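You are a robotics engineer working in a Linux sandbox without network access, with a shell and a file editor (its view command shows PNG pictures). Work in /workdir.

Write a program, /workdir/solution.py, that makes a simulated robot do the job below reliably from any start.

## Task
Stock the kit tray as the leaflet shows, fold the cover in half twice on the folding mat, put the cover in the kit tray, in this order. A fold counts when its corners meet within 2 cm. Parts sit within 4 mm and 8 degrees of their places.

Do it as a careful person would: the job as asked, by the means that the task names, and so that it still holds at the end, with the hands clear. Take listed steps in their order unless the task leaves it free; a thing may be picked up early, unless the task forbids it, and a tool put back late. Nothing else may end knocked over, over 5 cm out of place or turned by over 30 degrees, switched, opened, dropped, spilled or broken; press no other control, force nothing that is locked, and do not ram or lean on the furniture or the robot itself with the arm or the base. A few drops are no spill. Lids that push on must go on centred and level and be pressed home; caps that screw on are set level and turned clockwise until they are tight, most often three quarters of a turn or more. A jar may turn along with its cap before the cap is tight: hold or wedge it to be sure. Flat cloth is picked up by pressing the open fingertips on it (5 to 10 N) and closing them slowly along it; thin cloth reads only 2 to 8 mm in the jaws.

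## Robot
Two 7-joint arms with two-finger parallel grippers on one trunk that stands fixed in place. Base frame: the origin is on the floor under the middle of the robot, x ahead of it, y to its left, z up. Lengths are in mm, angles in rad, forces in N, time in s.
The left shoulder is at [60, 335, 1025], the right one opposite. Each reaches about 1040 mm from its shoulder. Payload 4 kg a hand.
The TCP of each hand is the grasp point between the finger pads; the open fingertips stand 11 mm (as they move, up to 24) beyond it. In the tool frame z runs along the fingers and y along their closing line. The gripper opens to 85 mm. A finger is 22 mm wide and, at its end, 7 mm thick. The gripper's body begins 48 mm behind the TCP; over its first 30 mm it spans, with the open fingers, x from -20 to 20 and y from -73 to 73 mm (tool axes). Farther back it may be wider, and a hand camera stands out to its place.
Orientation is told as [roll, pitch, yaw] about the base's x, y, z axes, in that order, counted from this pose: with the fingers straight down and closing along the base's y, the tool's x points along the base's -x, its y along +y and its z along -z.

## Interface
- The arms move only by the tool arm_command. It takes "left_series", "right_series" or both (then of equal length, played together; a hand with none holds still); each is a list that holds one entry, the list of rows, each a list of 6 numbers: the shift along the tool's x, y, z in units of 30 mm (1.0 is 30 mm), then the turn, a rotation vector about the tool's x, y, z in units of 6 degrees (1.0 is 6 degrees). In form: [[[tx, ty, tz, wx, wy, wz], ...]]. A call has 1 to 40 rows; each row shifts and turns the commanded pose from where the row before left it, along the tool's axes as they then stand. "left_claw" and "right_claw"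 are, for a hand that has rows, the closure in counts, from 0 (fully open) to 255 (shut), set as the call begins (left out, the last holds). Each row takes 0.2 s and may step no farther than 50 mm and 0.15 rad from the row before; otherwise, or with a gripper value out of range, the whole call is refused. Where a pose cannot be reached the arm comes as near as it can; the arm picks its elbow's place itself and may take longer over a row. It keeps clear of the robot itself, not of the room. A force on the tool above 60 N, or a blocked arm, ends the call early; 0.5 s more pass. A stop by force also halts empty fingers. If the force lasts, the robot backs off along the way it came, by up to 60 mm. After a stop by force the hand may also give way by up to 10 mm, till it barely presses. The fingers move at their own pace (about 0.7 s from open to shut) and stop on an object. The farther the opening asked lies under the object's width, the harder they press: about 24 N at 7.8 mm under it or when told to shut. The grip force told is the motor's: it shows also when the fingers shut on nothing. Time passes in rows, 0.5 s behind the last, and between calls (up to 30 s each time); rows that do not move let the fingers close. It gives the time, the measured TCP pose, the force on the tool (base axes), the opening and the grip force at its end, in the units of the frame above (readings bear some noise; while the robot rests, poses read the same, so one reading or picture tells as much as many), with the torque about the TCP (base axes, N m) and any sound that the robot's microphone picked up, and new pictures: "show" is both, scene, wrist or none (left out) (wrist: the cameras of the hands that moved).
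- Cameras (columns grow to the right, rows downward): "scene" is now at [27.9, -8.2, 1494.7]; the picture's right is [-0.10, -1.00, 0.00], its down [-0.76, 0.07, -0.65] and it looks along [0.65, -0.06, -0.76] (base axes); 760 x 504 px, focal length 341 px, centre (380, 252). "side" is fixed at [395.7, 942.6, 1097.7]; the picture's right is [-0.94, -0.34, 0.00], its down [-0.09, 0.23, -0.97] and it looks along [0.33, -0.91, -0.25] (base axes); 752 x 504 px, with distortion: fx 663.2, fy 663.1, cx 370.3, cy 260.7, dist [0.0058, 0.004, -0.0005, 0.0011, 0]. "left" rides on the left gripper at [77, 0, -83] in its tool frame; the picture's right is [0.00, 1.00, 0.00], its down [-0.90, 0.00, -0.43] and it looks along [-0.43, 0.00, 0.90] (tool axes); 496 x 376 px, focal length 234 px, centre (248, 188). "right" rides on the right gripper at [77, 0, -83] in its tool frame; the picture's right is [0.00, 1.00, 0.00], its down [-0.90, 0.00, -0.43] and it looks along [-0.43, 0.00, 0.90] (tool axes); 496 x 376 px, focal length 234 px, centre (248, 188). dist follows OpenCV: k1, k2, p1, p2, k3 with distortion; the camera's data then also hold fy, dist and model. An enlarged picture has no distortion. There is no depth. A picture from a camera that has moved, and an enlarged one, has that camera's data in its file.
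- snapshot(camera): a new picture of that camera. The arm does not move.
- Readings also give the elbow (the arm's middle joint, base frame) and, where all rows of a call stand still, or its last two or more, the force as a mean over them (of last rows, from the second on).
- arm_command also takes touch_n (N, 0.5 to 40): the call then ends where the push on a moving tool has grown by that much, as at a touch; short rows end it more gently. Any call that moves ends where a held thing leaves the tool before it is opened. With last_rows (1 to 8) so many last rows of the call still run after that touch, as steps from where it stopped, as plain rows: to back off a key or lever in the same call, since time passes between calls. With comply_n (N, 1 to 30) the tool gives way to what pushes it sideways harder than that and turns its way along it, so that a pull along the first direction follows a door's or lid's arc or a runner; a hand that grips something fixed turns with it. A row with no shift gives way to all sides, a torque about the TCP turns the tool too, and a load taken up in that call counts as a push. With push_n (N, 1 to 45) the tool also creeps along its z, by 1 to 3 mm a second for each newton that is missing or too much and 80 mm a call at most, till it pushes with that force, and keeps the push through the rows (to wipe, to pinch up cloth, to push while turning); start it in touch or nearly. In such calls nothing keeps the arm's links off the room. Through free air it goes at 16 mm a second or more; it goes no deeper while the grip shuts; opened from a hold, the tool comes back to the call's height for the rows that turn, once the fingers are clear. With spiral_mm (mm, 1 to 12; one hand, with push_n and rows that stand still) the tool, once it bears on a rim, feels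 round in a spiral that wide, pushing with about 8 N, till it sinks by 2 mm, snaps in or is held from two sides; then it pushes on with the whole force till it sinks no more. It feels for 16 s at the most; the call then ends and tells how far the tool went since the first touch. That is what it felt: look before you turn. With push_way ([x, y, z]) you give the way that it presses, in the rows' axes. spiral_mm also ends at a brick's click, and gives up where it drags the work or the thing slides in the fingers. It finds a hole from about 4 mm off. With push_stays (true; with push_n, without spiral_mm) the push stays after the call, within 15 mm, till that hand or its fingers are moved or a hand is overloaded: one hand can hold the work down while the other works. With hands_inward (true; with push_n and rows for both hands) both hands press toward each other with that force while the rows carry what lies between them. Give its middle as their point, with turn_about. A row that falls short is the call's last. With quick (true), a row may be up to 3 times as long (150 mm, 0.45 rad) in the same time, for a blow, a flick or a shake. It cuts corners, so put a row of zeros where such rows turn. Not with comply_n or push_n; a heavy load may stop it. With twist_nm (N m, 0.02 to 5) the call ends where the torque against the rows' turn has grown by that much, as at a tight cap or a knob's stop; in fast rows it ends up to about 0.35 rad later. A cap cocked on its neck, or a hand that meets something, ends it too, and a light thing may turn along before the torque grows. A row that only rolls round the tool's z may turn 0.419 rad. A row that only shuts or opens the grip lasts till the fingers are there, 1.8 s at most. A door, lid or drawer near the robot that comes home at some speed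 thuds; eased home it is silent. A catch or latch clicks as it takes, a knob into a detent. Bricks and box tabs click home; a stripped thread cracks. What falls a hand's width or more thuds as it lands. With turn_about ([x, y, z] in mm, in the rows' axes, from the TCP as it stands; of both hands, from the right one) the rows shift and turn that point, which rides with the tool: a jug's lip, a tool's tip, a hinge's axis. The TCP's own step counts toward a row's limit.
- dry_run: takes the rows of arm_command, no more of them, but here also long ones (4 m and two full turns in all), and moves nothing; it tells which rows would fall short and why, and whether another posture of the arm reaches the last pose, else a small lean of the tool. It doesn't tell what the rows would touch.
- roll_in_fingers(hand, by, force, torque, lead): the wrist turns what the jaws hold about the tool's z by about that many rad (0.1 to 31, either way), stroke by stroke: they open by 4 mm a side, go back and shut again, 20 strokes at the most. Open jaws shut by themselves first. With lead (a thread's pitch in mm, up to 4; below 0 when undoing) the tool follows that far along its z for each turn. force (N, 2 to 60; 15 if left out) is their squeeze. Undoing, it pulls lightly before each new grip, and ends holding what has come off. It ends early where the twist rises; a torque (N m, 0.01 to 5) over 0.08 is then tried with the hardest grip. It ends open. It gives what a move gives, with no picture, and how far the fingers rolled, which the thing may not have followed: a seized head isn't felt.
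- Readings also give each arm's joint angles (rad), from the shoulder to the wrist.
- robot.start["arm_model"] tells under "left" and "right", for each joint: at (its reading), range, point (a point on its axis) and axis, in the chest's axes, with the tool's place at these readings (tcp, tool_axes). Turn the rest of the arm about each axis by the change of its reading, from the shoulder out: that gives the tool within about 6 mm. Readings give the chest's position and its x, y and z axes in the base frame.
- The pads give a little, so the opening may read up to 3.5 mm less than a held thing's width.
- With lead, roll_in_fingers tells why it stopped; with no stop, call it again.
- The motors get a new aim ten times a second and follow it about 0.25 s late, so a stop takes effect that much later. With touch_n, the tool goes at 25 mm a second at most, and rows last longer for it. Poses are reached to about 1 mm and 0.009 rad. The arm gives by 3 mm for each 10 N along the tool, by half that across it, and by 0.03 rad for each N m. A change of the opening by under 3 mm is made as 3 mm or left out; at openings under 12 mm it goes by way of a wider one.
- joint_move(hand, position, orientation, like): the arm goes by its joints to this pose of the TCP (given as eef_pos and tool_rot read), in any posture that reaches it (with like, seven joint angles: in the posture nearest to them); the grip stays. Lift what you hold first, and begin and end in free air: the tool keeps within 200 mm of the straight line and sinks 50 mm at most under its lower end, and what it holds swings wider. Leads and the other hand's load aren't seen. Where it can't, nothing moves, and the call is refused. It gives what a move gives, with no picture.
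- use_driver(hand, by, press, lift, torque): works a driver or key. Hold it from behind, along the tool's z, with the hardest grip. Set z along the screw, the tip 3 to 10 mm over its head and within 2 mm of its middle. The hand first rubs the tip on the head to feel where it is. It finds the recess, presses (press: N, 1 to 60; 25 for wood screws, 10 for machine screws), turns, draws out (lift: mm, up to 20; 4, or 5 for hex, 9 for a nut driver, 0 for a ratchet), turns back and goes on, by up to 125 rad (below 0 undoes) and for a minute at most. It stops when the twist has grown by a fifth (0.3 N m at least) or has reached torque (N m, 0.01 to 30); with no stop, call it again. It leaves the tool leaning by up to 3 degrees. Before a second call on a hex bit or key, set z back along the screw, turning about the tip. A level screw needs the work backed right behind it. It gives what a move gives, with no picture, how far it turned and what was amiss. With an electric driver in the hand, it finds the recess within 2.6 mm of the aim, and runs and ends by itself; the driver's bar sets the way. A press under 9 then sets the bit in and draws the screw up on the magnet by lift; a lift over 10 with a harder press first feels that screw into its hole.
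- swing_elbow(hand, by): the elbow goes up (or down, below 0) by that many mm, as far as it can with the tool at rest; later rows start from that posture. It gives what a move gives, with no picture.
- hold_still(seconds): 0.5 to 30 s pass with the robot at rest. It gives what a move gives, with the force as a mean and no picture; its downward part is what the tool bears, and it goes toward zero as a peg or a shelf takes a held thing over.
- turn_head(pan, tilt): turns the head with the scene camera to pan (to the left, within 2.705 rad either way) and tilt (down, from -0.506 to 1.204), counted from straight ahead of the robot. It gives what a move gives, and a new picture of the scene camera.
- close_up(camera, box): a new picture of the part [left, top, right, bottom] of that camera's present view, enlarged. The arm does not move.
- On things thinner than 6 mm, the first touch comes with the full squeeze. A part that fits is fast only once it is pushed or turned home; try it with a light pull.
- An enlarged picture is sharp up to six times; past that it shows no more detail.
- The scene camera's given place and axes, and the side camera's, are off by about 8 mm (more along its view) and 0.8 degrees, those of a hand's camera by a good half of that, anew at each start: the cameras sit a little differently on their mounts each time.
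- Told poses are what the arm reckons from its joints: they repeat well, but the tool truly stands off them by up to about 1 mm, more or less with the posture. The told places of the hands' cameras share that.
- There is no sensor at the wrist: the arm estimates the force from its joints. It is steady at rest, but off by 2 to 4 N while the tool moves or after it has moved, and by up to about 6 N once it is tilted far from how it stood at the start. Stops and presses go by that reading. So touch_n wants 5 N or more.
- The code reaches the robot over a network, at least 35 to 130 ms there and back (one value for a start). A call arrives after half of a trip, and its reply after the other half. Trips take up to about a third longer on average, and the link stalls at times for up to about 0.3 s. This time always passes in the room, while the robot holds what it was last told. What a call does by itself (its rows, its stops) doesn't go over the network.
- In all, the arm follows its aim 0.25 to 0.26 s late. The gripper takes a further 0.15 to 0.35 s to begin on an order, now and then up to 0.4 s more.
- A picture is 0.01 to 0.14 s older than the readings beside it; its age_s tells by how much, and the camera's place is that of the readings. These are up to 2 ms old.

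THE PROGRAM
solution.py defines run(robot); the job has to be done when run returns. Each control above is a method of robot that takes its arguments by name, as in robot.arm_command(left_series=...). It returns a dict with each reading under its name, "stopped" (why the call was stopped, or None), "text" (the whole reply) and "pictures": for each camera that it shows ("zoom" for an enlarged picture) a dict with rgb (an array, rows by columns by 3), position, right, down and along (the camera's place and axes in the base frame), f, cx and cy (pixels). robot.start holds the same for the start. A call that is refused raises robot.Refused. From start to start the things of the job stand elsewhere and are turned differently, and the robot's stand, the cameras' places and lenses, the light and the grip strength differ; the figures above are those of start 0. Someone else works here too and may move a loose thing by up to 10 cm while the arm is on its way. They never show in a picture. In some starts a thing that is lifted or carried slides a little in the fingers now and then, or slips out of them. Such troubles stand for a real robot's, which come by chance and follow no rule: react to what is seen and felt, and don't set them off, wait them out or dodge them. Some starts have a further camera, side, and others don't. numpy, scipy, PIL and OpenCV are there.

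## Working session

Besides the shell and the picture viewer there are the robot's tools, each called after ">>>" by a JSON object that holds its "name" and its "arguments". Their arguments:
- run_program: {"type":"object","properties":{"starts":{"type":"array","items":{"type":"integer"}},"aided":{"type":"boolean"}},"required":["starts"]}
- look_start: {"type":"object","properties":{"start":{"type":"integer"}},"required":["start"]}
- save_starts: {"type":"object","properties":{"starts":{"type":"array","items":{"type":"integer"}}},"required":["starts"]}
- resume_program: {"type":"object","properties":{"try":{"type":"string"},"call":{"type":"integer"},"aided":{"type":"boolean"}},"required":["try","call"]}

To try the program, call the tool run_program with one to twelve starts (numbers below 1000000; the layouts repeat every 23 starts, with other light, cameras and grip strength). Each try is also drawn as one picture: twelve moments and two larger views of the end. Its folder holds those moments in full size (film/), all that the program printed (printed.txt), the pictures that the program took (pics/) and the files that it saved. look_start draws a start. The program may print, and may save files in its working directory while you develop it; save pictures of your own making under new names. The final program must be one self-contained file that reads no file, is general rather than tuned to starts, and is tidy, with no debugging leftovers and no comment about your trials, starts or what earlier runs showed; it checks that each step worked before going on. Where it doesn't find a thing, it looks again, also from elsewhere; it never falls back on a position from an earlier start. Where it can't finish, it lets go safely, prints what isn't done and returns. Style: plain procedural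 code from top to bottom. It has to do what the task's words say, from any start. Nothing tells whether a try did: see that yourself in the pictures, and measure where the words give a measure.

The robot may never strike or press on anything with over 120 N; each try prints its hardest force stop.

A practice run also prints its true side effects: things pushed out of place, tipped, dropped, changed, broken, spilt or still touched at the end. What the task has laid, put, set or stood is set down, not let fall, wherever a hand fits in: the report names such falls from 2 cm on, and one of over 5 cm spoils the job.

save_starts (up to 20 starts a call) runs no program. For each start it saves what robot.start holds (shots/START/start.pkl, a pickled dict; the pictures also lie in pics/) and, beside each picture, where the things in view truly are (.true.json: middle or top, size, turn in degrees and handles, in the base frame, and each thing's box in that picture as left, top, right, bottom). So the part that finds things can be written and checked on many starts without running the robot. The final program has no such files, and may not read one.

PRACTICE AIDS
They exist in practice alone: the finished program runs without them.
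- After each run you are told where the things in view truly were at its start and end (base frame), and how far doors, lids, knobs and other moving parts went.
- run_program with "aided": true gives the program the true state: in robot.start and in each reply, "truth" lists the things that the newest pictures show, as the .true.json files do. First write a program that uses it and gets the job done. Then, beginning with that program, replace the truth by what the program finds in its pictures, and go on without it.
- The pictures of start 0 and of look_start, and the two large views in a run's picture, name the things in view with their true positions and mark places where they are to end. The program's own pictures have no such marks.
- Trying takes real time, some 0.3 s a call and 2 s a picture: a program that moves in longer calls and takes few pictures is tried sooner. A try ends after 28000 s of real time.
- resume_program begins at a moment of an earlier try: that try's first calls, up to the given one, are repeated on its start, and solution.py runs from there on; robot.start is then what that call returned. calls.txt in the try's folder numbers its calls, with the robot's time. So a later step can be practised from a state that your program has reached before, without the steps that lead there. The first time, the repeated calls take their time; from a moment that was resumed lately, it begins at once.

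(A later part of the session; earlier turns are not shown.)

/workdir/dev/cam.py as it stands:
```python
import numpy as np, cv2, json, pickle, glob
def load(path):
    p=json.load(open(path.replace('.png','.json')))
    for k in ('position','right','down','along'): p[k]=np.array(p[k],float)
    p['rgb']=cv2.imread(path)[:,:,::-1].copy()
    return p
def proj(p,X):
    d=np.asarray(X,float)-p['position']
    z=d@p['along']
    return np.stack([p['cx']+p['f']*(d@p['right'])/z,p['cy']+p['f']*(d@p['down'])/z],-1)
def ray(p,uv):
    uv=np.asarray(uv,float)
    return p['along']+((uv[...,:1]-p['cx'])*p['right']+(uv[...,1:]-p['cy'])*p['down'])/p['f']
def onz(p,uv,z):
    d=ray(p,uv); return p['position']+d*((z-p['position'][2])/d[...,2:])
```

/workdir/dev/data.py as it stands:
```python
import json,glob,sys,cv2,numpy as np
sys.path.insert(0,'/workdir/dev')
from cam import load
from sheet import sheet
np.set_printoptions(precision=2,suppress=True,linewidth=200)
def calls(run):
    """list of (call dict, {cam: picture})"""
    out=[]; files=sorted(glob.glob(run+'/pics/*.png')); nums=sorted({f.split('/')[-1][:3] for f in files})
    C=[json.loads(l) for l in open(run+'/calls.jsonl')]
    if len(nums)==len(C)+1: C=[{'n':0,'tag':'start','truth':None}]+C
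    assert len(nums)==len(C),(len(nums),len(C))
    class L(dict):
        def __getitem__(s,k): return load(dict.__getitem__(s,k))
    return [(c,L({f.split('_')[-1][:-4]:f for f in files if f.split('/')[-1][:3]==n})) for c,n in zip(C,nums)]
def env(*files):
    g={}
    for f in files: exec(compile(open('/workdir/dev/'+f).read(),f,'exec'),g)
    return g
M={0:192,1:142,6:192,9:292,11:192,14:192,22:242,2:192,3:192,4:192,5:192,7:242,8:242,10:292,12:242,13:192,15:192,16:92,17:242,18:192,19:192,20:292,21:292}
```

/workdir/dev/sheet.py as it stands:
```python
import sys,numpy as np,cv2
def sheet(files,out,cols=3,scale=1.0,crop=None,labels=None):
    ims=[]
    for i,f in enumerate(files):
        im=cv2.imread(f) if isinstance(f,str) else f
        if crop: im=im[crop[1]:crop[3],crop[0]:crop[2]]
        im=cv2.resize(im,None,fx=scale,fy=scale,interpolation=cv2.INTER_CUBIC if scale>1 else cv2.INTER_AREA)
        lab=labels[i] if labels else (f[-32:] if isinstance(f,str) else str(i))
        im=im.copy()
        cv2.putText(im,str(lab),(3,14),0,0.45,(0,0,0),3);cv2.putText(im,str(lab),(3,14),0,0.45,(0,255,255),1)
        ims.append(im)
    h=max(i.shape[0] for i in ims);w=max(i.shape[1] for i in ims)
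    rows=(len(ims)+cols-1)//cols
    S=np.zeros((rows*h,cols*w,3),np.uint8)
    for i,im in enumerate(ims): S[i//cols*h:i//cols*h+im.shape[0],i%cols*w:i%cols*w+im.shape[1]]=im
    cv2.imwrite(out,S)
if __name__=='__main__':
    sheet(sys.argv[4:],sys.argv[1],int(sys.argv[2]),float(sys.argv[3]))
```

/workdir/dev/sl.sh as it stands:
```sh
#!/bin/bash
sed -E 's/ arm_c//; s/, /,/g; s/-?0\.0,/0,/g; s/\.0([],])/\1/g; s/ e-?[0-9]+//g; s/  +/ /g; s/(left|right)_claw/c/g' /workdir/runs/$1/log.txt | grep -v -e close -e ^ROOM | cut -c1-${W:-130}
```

```bash
cd /workdir; for s in 10 17 20; do echo "## $s"; W=175 dev/sl.sh 032_start$s | sed -n '/== spread 0/,/== fold 1/p' | grep -E '^(==|quad|tips|width|edge|no reach| !)' | grep -v 'stops so' | sed 's/stopped in row/row/; s/the force on the tool changed.*/touch/'; done
```

```text
## 10
== spread 0
quad [[741,114],[772,344],[732,404],[585,343]] [232.77 71.73 158.82 277.28] ragged 55.0
edge left [751.34 198.53] None
== spread 1
quad [[740,113],[774,343],[732,404],[587,343]] [231.73 73.87 157.63 276.55] ragged 54.1
edge left [704.95 179.28] [688.95 176.28]
edge right [703.31 188.51] [695.31 191.51]
 ! row 20 (right hand): touch
width 375.63813547858933
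== spread 2
quad [[882,-42],[870,539],[871,537],[569,291]] [582.29 2.45 388.9 457.57] ragged 73.0
tips [([806,30],0.4),([884,105],1.7),([921,436],1.9),([903,472],1.6),([575,286],0.4)] best 3.0 [array([575.79,286.75]),array([806.85, 30.89])]
edge left [575.79 286.75] [578.79 286.75]
edge right [806.85 30.89] [806.85 32.89]
 ! row 10 (left hand): touch
width 328.92081841123434
== spread 3
quad [[495,74],[907,57],[936,403],[510,426]] [411.97 347.78 426.24 352.47] ragged 8.9
tips [([502,72],0.6),([913,58],1.1),([936,408],0.5),([515,426],0.5)] best 3.1 [array([936.97,408.13]),array([515.87,426.87])]
 ! right hand out of reach,approached as far as the arm can: row 18 (row 18: the arm would meet the other arm; short by 23.0 mm and 0.035 rad)
edge left [515.87 426.87] [516.87 424.87]
 ! left hand out of reach,approached as far as the arm can: row 1 (row 1: the arm would meet the other arm; short by 11.0 mm and 0.017 rad)
 ! right hand out of reach,approached as far as the arm can: row 1 (row 1: the arm would meet the other arm; short by 12.0 mm and 0.105 rad)
== spread 4
quad [[495,74],[906,57],[935,403],[511,426]] [412.05 347.35 425.4 352.33] ragged 9.2
tips [([502,72],0.6),([917,55],1.0),([936,408],0.5),([515,427],0.5)] best 3.1 [array([936.88,408.25]),array([515.63,427.17])]
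edge left [936.88 408.25] [917.88 432.25]
edge left [936.88 408.25] [917.88 433.25]
 ! left hand out of reach,approached as far as the arm can: row 3 (row 3: the arm would meet the other arm; short by 5.0 mm and 0.0 rad)
edge left [936.88 408.25] [918.88 431.25]
edge right [515.63 427.17] [527.63 435.17]
 ! row 7 (left hand): touch
width 356.5648337897071
== spread 5
quad [[520,62],[864,55],[893,454],[530,479]] [343.86 400.77 363.87 417.01] ragged 21.0
tips [([525,62],0.3),([885,52],0.7),([893,458],0.6),([538,478],0.5)] best 1.6 [array([538.43,478.48]),array([525.64, 62.98])]
edge left [538.43 478.48] [539.43 477.48]
edge right [525.64 62.98] [525.64 64.98]
 ! row 9 (right hand): touch
width 376.82178730728083
== spread 6
quad [[514,53],[865,56],[881,463],[520,471]] [351.22 406.38 360.64 418.07] ragged 18.9
tips [([521,53],0.2),([884,57],0.8),([883,467],0.5),([523,473],0.3)] best 1.4 [array([523.45,473.51]),array([521.17, 53.11])]
edge left [523.45 473.51] [522.45 469.51]
edge right [521.17 53.11] [518.17 59.11]
 ! row 10 (left hand): touch
width 382.12757205024764
== spread 7
quad [[527,47],[887,61],[872,465],[512,457]] [359.53 404.12 360.36 411.02] ragged 9.5
== fold 1
## 17
== spread 0
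quad [[514,191],[670,95],[831,232],[600,331]] [183.03 211.49 251.64 163.81] ragged 48.1
edge left [676.45 96.01] [666.45 96.01]
edge right [655.51 114.91] [650.51 114.91]
edge right [655.51 114.91] [653.51 118.91]
 ! row 22 (right hand): touch
width 460.9726629650765
== spread 1
quad [[589,195],[875,-21],[839,485],[801,513]] [359.09 508.23 47.54 382.05] ragged 31.1
tips [([868,-5],0.9),([883,40],2.3),([870,455],3.0),([858,481],3.0),([810,502],1.6),([585,196],0.4)] best 3.1 [array([858.37,481.41]),array([585.3 ,196.54])]
edge left [858.37 481.41] [851.37 473.41]
edge right [585.3 196.54] [586.3 196.54]
 ! row 15 (left hand): touch
width 381.76269716595715
== spread 2
quad [[535,50],[868,16],[887,427],[588,457]] [334.23 410.96 300.89 410.85] ragged 12.8
tips [([549,53],1.4),([878,14],1.2),([878,424],1.8),([596,455],0.8)] best 3.3 [array([596.58,455.86]),array([549.48, 53.54])]
edge left [596.58 455.86] [595.58 454.86]
edge right [549.48 53.54] [541.48 50.54]
 ! row 9 (left hand): touch
width 378.42238364438975
== spread 3
quad [[498,24],[852,14],[869,417],[520,438]] [354.33 403.8 350.23 413.77] ragged 10.7
tips [([505,21],0.3),([864,10],1.2),([868,413],1.7),([519,435],0.2)] best 2.4 [array([519.71,435.62]),array([505.62, 21.89])]
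edge left [519.71 435.62] [518.71 436.62]
edge right [505.62 21.89] [504.62 22.89]
 ! row 9 (left hand): touch
width 380.98771649178553
== spread 4
quad [[534,-15],[896,15],[869,412],[512,399]] [362.83 398.03 357.06 415.32] ragged 7.8
tips [([541,-15],0.4),([890,13],0.4),([875,419],0.8),([518,399],0.4)] best 1.6 [array([518.88,399.49]),array([541.38,-15.02])]
edge left [518.88 399.49] [517.88 400.49]
edge right [541.38 -15.02] [541.38 -15.02]
 ! row 9 (left hand): touch
width 382.36693003414035
== spread 5
quad [[519,9],[878,12],[873,415],[517,421]] [358.89 403.17 356.28 412.21] ragged 8.9
== fold 1
## 20
== spread 0
quad [[700,265],[816,366],[714,509],[481,394]] [153.53 176.03 259.5 254.65] ragged 55.2
edge left [586.06 456.34] [586.06 459.34]
edge right [631.11 128.17] [630.11 128.17]
 ! row 17 (right hand): touch
width 421.5245665437567
== spread 1
quad [[783,23],[859,75],[930,514],[612,322]] [ 92.3 444.82 372.03 344.54] ragged 22.1
tips [([781,22],0.5),([937,476],2.9),([609,320],0.1)] best 2.8 [array([609.15,320.04]),array([781.18, 22.38])]
edge left [609.15 320.04] [611.15 320.04]
edge right [781.18 22.38] [783.18 25.38]
 ! row 9 (right hand): touch
width 323.1413506746829
== spread 2
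quad [[492,63],[911,55],[917,396],[508,417]] [418.63 341.19 409.18 353.73] ragged 11.7
tips [([497,62],0.2),([917,70],1.8),([923,400],1.2),([516,416],1.1)] best 4.0 [array([923.2,400.4]),array([516.92,416.02])]
 ! left hand out of reach,approached as far as the arm can: row 18 (row 18: the arm would meet the other arm; short by 12.0 mm and 0.017 rad)
 ! right hand out of reach,approached as far as the arm can: row 18 (row 18: the arm would meet the other arm; short by 22.0 mm and 0.017 rad)
 ! row 18 (left hand): the arm was blocked (arm near the other arm); the commanded pose is now the measured one
edge left [516.92 416.02] [514.92 416.02]
edge left [516.92 416.02] [512.92 416.02]
edge left [516.92 416.02] [513.92 417.02]
 ! left hand out of reach,approached as far as the arm can: row 3 (row 3: the arm would meet the other arm; short by 8.0 mm and 0.0 rad)
 ! row 3 (right hand): the arm was blocked (hand on the other arm); the commanded pose is now the measured one
 ! right hand out of reach,approached as far as the arm can: row 3 (row 3: the arm would meet the other arm; short by 4.0 mm and 0.035 rad)
== spread 3
quad [[492,63],[910,55],[917,396],[508,417]] [418.63 341.12 409.3 353.69] ragged 11.5
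tips [([497,62],0.3),([916,69],1.6),([923,399],1.3),([514,419],0.6)] best 4.8 [array([514.5 ,419.53]),array([497.85, 62.3 ])]
edge left [514.5 419.53] [515.5 417.53]
edge right [497.85 62.3 ] [497.85 61.3 ]
 ! row 8 (right hand): touch
width 319.2923962739354
== spread 4
quad [[514,45],[930,54],[923,397],[508,399]] [416.37 342.34 415.3 354.44] ragged 9.6
== fold 1
```

```bash
cd /workdir/dev; python - <<'E'
from data import *
F=[];L=[]
for r in ('032_start10','032_start17','032_start20'):
    last=None
    for c,p in calls('/workdir/runs/'+r):
        if c['tag'] and c['tag'].startswith('spread') and 'zoom' in p and c['tag']!=last:
            last=c['tag']; f=cv2.imread(dict.__getitem__(p,'zoom')); F.append(cv2.resize(f,(500,int(500*f.shape[0]/f.shape[1])),interpolation=cv2.INTER_AREA)); L.append('%s #%d %s'%(r[9:],c['n'],c['tag']))
sheet(F,'/tmp/a.png',5,0.64,labels=L)
E
```

```text
(no output)
```

View /tmp/a.png

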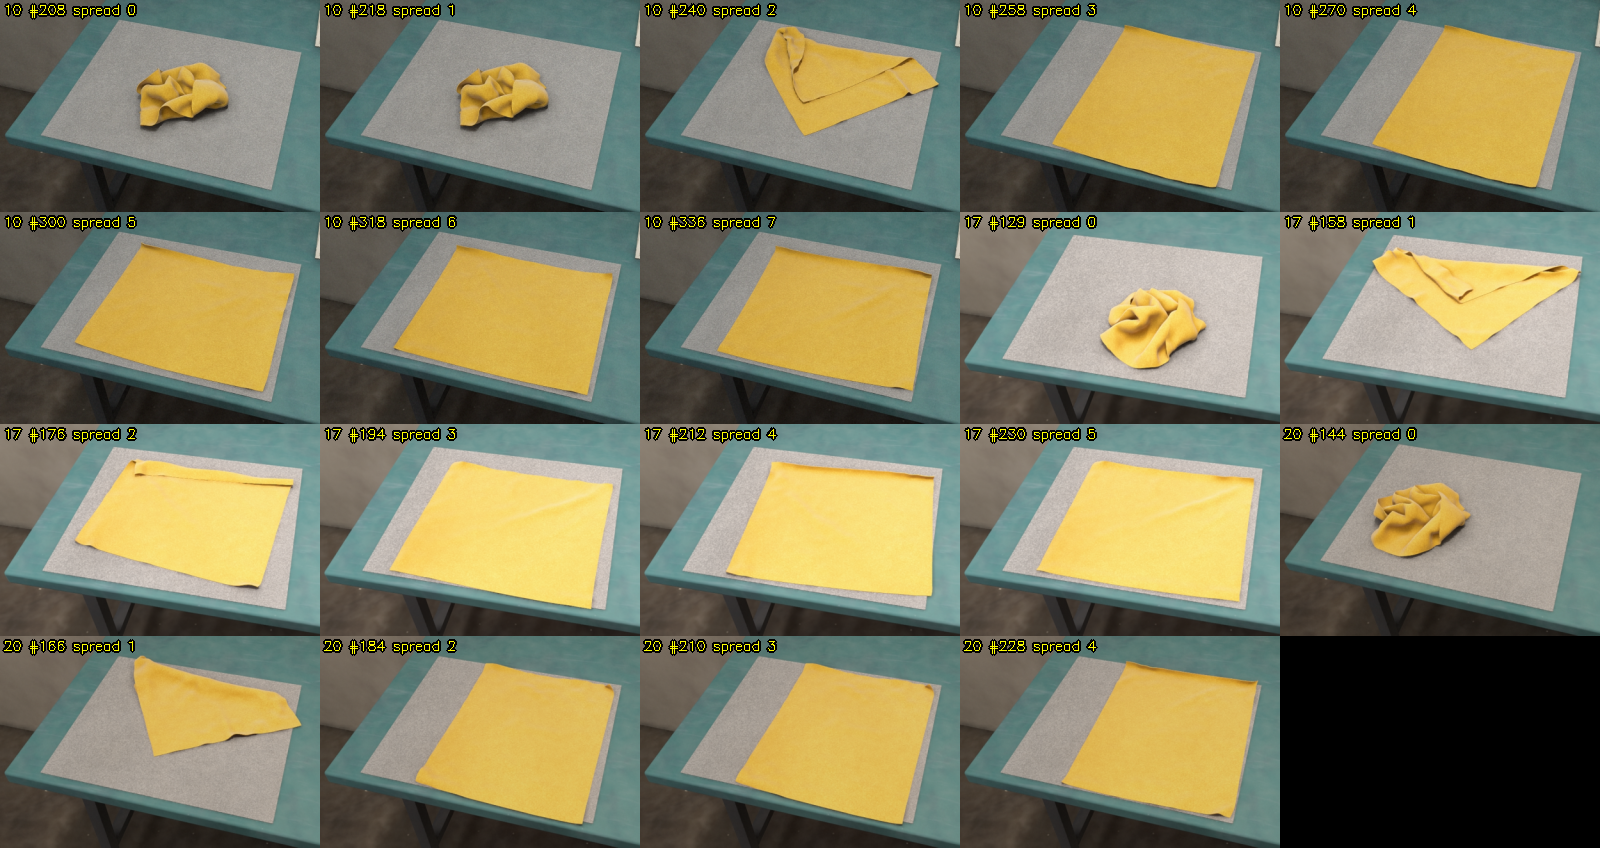

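```bash
cd /workdir; wc -l dev/*.py
```

```text
    41 dev/base0.py
    98 dev/base1.py
    15 dev/cam.py
   333 dev/cloth.py
   373 dev/cloth_old.py
    19 dev/data.py
    54 dev/dbg.py
    44 dev/exp2.py
    24 dev/exp3.py
    11 dev/exp4.py
    25 dev/exp5.py
    26 dev/exp6.py
    57 dev/exp_common.py
   200 dev/fold.py
    37 dev/head.py
    19 dev/kin.py
    22 dev/mkr.py
   186 dev/motion.py
    18 dev/sheet.py
   278 dev/stock.py
    72 dev/survey.py
    24 dev/t_ba.py
    18 dev/t_box.py
    18 dev/t_box2.py
    23 dev/t_cal.py
    19 dev/t_coarse.py
    18 dev/t_col.py
    17 dev/t_fing.py
    35 dev/t_mock.py
    27 dev/t_peg.py
    14 dev/t_pick.py
    25 dev/t_pinch.py
    20 dev/t_pinch2.py
    20 dev/t_plan.py
    16 dev/t_red.py
    11 dev/t_sheet.py
    14 dev/t_tips.py
    23 dev/t_tray.py
   319 dev/vision.py
    44 dev/x1.py
    68 dev/x10.py
    71 dev/x11.py
    53 dev/x12.py
    77 dev/x13.py
    54 dev/x14.py
   115 dev/x15.py
    36 dev/x15b.py
    88 dev/x16.py
     6 dev/x17.py
    42 dev/x18.py
    40 dev/x2.py
    30 dev/x3.py
    58 dev/x4.py
    46 dev/x5.py
    46 dev/x6.py
    46 dev/x7.py
    63 dev/x8.py
    63 dev/x9.py
    45 dev/xc.py
  3704 total
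```

```bash
cd /workdir/dev; cat head.py motion.py dbg.py mk.sh exp6.py
```

```text
"""Stock the kit tray, spread the cover, fold it twice and lay it in the tray.

Lengths are in mm, angles in rad. A hand pose is [x, y, z, yaw, lean_x, lean_y], where the lean
points the way in which the fingers tip out of the vertical. A frame on the table is [x, y, yaw].
"""
import cv2
import numpy as np
from scipy.ndimage import minimum_filter1d
from scipy.optimize import least_squares
from scipy.spatial.transform import Rotation

UP = np.array([0.0, 0.0, 1.0])
HAND_DOWN = np.diag([-1.0, 1.0, -1.0])
SHOULDER = {"left": np.array([60.0, 335.0, 1025.0]), "right": np.array([60.0, -335.0, 1025.0])}
UPPER_ARM, FOREARM, WRIST_TO_TCP = 421.0, 314.4, 309.5
WORKSPACE = (300, -950), (1350, 800)
HANDS, CAMERAS = ("left", "right"), ("left", "right", "scene")

MAT_SIZE, MAT_TOP = np.array([420.0, 500.0]), 2.0
TRAY_SIZE, TRAY_RIM, TRAY_FLOOR = np.array([320.0, 290.0]), 27.2, 4.0
BAY, PEG_ROW, PEG_TOP, HOLE = 40.0, -118.0, 49.5, 6.0
BOX_LENGTH = 70.0
# The tray's walls, ribs and pegs in its own frame: centre x and y, half sizes, height over the table.
TRAY_BLOCKS = np.array([(x, 0, 2, 145, TRAY_RIM) for x in (-158, -78, 158)] + [(0, y, 160, 2, TRAY_RIM) for y in (-143, 143)]
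                       + [(PEG_ROW, y, 38, 1.5, 18) for y in (-126, -90)] + [(PEG_ROW, y, 4, 4, PEG_TOP) for y in (108, 36, -36)])
# Width across the jaws, height, and height of the fingertips over the part's foot when it is held.
PARTS = {"spool": (37.0, 66.0, 36.0), "coil": (50.0, 24.0, 9.0), "reel": (50.0, 25.0, 9.0), "box": (30.0, 45.0, 24.0)}
# The leaflet's steps: part, its place along the row of pegs, and its foot's height over the tray's floor.
KIT = [("spool", 108.0, 0.0), ("coil", 36.0, 0.0), ("reel", -36.0, 0.0),
       ("coil", 36.0, 24.0), ("reel", -36.0, 25.0), ("box", -108.0, 0.0)]
COVER_SIZE = np.array([348.0, 414.0])
# How far the jaws open to pinch cloth from above and to clamp it from the side, and the hand's lean for the clamp.
PINCH, CLAMP, CLAMP_LEAN = 36.0, 56.0, 1.2
CHANCE = np.random.default_rng(1)

now = {}
room = {}


def vec(*values):
    return np.array(values, float)


def norm(v):
    return float(np.linalg.norm(v))


def unit(v):
    return np.asarray(v, float) / max(norm(v), 1e-9)


def heading(angle):
    return vec(np.cos(angle), np.sin(angle))


def bearing(v):
    return float(np.arctan2(v[1], v[0]))


def wrap(angle, period=2 * np.pi):
    return (angle + period / 2) % period - period / 2


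def turn(rotvec):
    return cv2.Rodrigues(np.array(rotvec, float))[0]


def axes(pose):
    return turn([pose[5], -pose[4], 0]) @ turn([0, 0, pose[3]]) @ HAND_DOWN


def home_yaw(hand):
    return np.pi if hand == "left" else -np.pi


def measured(hand):
    return (np.array(now[hand + "_eef_pos"], float),
            Rotation.from_euler("xyz", now[hand + "_tool_rot"]).as_matrix() @ HAND_DOWN)


def here(hand):
    place, frame = measured(hand)
    lean = unit(frame[:2, 2]) * np.arccos(np.clip(-frame[2, 2], -1, 1))
    upright = turn([-lean[1], lean[0], 0]) @ frame
    last = now.get(hand + "_yaw", home_yaw(hand) - np.sign(home_yaw(hand)) * now[hand + "_joint angles"][6])
    return np.r_[place, last + wrap(bearing(-upright[:, 0]) - last), lean]


def opening(hand):
    return now[hand + "_gripper_width"]


def tip_length(width):
    return np.sqrt(57.7 ** 2 - (width / 2 - 5.2) ** 2) - 33.0


def counts(width):
    return int(np.clip(round(255 * (1 - width / 85.0)), 0, 255))


def yaw_for(hand, closing):
    return home_yaw(hand) + wrap(closing - np.pi / 2 - home_yaw(hand), np.pi)


def forearm_way(hand, wrist):
    span, along = norm(wrist - SHOULDER[hand]), unit(wrist - SHOULDER[hand])
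    at_wrist = np.arccos(np.clip((span ** 2 + FOREARM ** 2 - UPPER_ARM ** 2) / (2 * span * FOREARM), -1, 1))
    return np.cos(at_wrist) * along - np.sin(at_wrist) * unit(UP - along[2] * along)


def within_reach(hand, pose):
    fingers = axes(pose)[:, 2]
    wrist = pose[:3] - WRIST_TO_TCP * fingers
    return 300 < norm(wrist - SHOULDER[hand]) < 722 and forearm_way(hand, wrist) @ fingers > np.cos(1.8)


def reaching(hand, place, yaw, way=None, least=0.0, most=1.4, tip=0.0):
    """The least leaning pose that brings the point this far beyond the TCP to the place, or None."""
    outward = unit((place - SHOULDER[hand])[:2])
    way = outward if way is None else way * np.copysign(1, way @ outward)
    for lean in np.arange(least, most, 0.02):
        pose = np.r_[place, yaw, lean * way]
        pose[:3] -= tip * axes(pose)[:, 2]
        if within_reach(hand, pose):
            return pose
    return None


def arm_frames(hand, joints):
    model = room["arm_model"][hand]
    frame, shift, points, lines = np.eye(3), np.array(now["chest position"], float), [], []
    for point, axis, change in zip(np.array(model["point"]), model["axis"], joints - np.array(model["at"])):
        points.append(frame @ point + shift)
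        lines.append(frame @ axis)
        step = turn(unit(axis) * change)
        shift, frame = shift + frame @ (point - step @ point), frame @ step
    return frame @ model["tcp"] + shift, frame @ np.transpose(model["tool_axes"]), np.array(points), np.array(lines)


def follow(hand, joints, pose):
    for _ in range(3):
        place, frame, points, lines = arm_frames(hand, joints)
        error = np.r_[(pose[:3] - place) / 1000, Rotation.from_matrix(axes(pose) @ frame.T).as_rotvec()]
        jacobian = np.r_[np.cross(lines, place - points).T / 1000, lines.T]
        joints = joints + jacobian.T @ np.linalg.solve(jacobian @ jacobian.T + 1e-4 * np.eye(6), error)
    return joints


def elbow_sag(hand, joints):
    points = arm_frames(hand, joints)[2]
    along = unit(points[5] - points[1])
    elbow = points[3] - points[1]
    elbow -= (elbow @ along) * along
    return (unit(UP - along[2] * along) * norm(elbow) - elbow)[2], points[3]


def rows_before_elbow_strays(hand, path, raised):
    joints = np.array(now[hand + "_joint angles"], float)
    most = max(110, raised * (elbow_sag(hand, joints)[0] + 70))
    for done, pose in enumerate(path):
        joints = follow(hand, joints, pose)
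        sag, elbow = elbow_sag(hand, joints)
        if sag > most or (sag > 8 and elbow[1] < room["wall"] + 120):
            return done
    return len(path)


def note(reply):
    now.update(reply)
    now.update({hand + "_yaw": here(hand)[3] for hand in HANDS})
    return reply


def rows_along(hand, path):
    place, frame = measured(hand)
    rows = []
    for pose in path:
        spin = Rotation.from_matrix(frame.T @ axes(pose)).as_rotvec()
        rows.append(np.r_[frame.T @ (pose[:3] - place) / 30, np.degrees(spin) / 6].tolist())
        place, frame = pose[:3], axes(pose)
    return rows


def move(robot, goals, step=42.0, rest=0, grip=None, **options):
    goals = {hand: np.atleast_2d(poses) for hand, poses in goals.items()}
    paths = {hand: [here(hand)] for hand in goals}
    for leg in range(max(len(poses) for poses in goals.values())):
        changes = {hand: poses[min(leg, len(poses) - 1)] - paths[hand][-1] for hand, poses in goals.items()}
        count = 1 + int(max(max(norm(c[:3]) / step, (abs(c[3]) + norm(c[4:])) / 0.135) for c in changes.values()))
        for hand, change in changes.items():
            paths[hand] += list(paths[hand][-1] + np.outer(np.arange(1, count + 1) / count, change))
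    paths = {hand: path[1:] + [path[-1]] * rest for hand, path in paths.items()}
    options.update({hand + "_claw": counts(width) for hand, width in (grip or {}).items()})
    raised = False
    while True:
        clear = {hand: rows_before_elbow_strays(hand, path[:40], raised) for hand, path in paths.items()}
        left = len(next(iter(paths.values())))
        count = min(clear.values())
        if not raised and count < min(left, 40):
            for hand in paths:
                if clear[hand] < min(left, 40) and elbow_sag(hand, now[hand + "_joint angles"])[0] > 3:
                    note(robot.swing_elbow(hand=hand, by=300))
            raised = True
            continue
        count = max(min([count] + [sum(abs(pose[3] - here(hand)[3]) < 2.9 for pose in path) for hand, path in paths.items()]), 1)
        series = {hand + "_series": [rows_along(hand, path[:count])] for hand, path in paths.items()}
        if note(robot.arm_command(**series, **options))["stopped"]:
            return False
        if any(norm(here(hand)[:3] - path[count - 1][:3]) > 15 or abs(here(hand)[3] - path[count - 1][3]) > 0.15
               for hand, path in paths.items()):
            return False
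        if count == left:
            return True
        paths, raised = {hand: path[count:] for hand, path in paths.items()}, False


def stay(robot, hands, rows, grip=None, **options):
    options.update({hand + "_claw": counts(width) for hand, width in (grip or {}).items()})
    return note(robot.arm_command(**{hand + "_series": [[[0.0] * 6] * rows] for hand in hands}, **options))


def shifted(pose, x=0.0, y=0.0, z=0.0):
    return pose + vec(x, y, z, 0, 0, 0)


import time as _time, pickle as _pickle, json as _json
np.set_printoptions(precision=2, suppress=True, linewidth=220)
_D = {'n': 0, 'truth': {}}
def LOG(*a):
    with open('log.txt', 'a') as f: print(*a, file=f)
def cover():
    return _D['truth'].get('cover')
class Spy:
    def __init__(s, robot):
        s._r = robot; s.start = robot.start; s.Refused = robot.Refused
        for t in robot.start.get('truth') or []: _D['truth'][t['name']] = t
    def __getattr__(s, name):
        def call(**kw):
            _D['n'] += 1
            r = getattr(s._r, name)(**kw)
            hs = [h for h in ('left', 'right') if h + '_series' in kw or kw.get('hand') == h]
            o = {k: (round(v, 2) if isinstance(v, float) else v) for k, v in kw.items() if not k.endswith('_series') and k != 'push_way'}
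            n = [len(kw[k][0]) for k in kw if k.endswith('_series')][:1]
            (hs or name == 'close_up') and LOG('#%d' % _D['n'], r.get('t', ''), name[:5], *n, *['%s=%s' % a for a in o.items()], *['|%s %s r%s F%s w%s e%d' % (h[0], r[h + '_eef_pos'], np.round(r[h + '_tool_rot'], 2).tolist(), r[h + '_force'], r[h + '_gripper_width'], r[h + '_elbow'][1]) for h in hs if h + '_eef_pos' in r])
            if hs:
                for l in r['text'].split('\n'):
                    if not l.startswith(('t:', 'left_', 'right_', 'chest', 'head', 'left joints', 'right joints')): LOG('   !', l)
            for t in r.get('truth') or []: _D['truth'][t['name']] = t
            _D['all'] = r.get('truth')
            if room.get('held') and r.get('truth'):
                pl, fr = measured('right')
                for t in r['truth']:
                    if t['name'].endswith(room['held']['kind']) and norm(np.array(t['centre']) - pl) < 70: LOG('      inhand', fr.T @ (np.array(t['centre']) - pl), t['centre'], 'tilt', t.get('tilt'))
            c = cover()
            if c and c['own_corners'] != _D.get('lastc'):
                _D['lastc'] = c['own_corners']
                LOG('      cover', np.array(c['own_corners']).astype(int).tolist(), c['lies_open'], c['top_z'])
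            if r.get('pictures'):
                with open('calls.jsonl', 'a') as f:
                    print(_json.dumps({'n': _D['n'], 'cams': list(r['pictures']), 'truth': r.get('truth'), 'tag': _D.get('tag'), 'now': {k: v for k, v in {**now, **r}.items() if k.startswith(('left_', 'right_'))}}), file=f)
            return r
        return call
def TAG(*a):
    _D['tag'] = ' '.join(map(str, a)); LOG('==', *a)
def SHOW(robot, *hands):
    for h in hands: robot.snapshot(camera=h)
P = dict(inset=26, left=0, right=-7, slack=0, up=2, roll=1.45, high=45)
def C(robot, tag, *cams):
    for c in cams:
        if c == 't': zoom_on(robot, 'scene', room['scene'], at_level([room['tray'][:2] + d for d in ((-130, -170), (-130, 400), (180, 400), (180, -170))], 742))
        else: SHOW(robot, c)
    if not cams: zoom_on(robot, 'scene', room['scene'], at_level([room['mat'][:2] + d for d in ((-300, -330), (-300, 260), (220, 260), (220, -330))], 742))
    if not cover(): return True
    o = np.array(cover()['own_corners'])
    D = np.linalg.norm(o[:, None] - o, axis=-1)[np.triu_indices(4, 1)]
    LOG('C', tag, '#%d' % _D['n'], round(opening('left'), 1), round(opening('right'), 1), o.astype(int).tolist(), np.sort(D).astype(int).tolist())
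    return True
#!/bin/bash
cd /workdir; cat "$@" > solution.py; python3 -m py_compile solution.py; date


def run(robot):
    robot = Spy(robot); begin(robot)
    k = int(abs(now['left_eef_pos'][1] * 10 + now['right_eef_pos'][2] * 10))
    P.update(right=(-3, -5)[k % 2], left=1, high=(42, 60)[k // 2 % 2])
    try:
        survey(robot)
        LOG('ROOM', {k: v for k, v in room.items() if k not in ('arm_model', 'scene')})
        LOG('C MODE', P)
        stock_tray(robot)
        TAG('edge')
        move(robot, {hand: parked(hand) for hand in HANDS})
        feel_edge(robot)
        room["scene"] = developed("scene", face_head(robot, room["mat"][:2] - vec(0, 100)))
        LOG('ROOM', {k: v for k, v in room.items() if k not in ('arm_model', 'scene')})
        packet = fold_cover(robot)
        if packet is None:
            print('fold failed'); give_up_hold(robot); return
        TAG('stow')
        if not stow_cover(robot, *packet):
            print('stow failed'); stay(robot, ['right'], 3, grip={'right': 30}); rise(robot, 150)
        move(robot, {'right': over_tray(-120, 0, 300, -np.pi, 0.3)}, rest=2, grip={'right': 85})
        C(robot, 'end', 'right')
    except RuntimeError as e:
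        print('not done', e)
```

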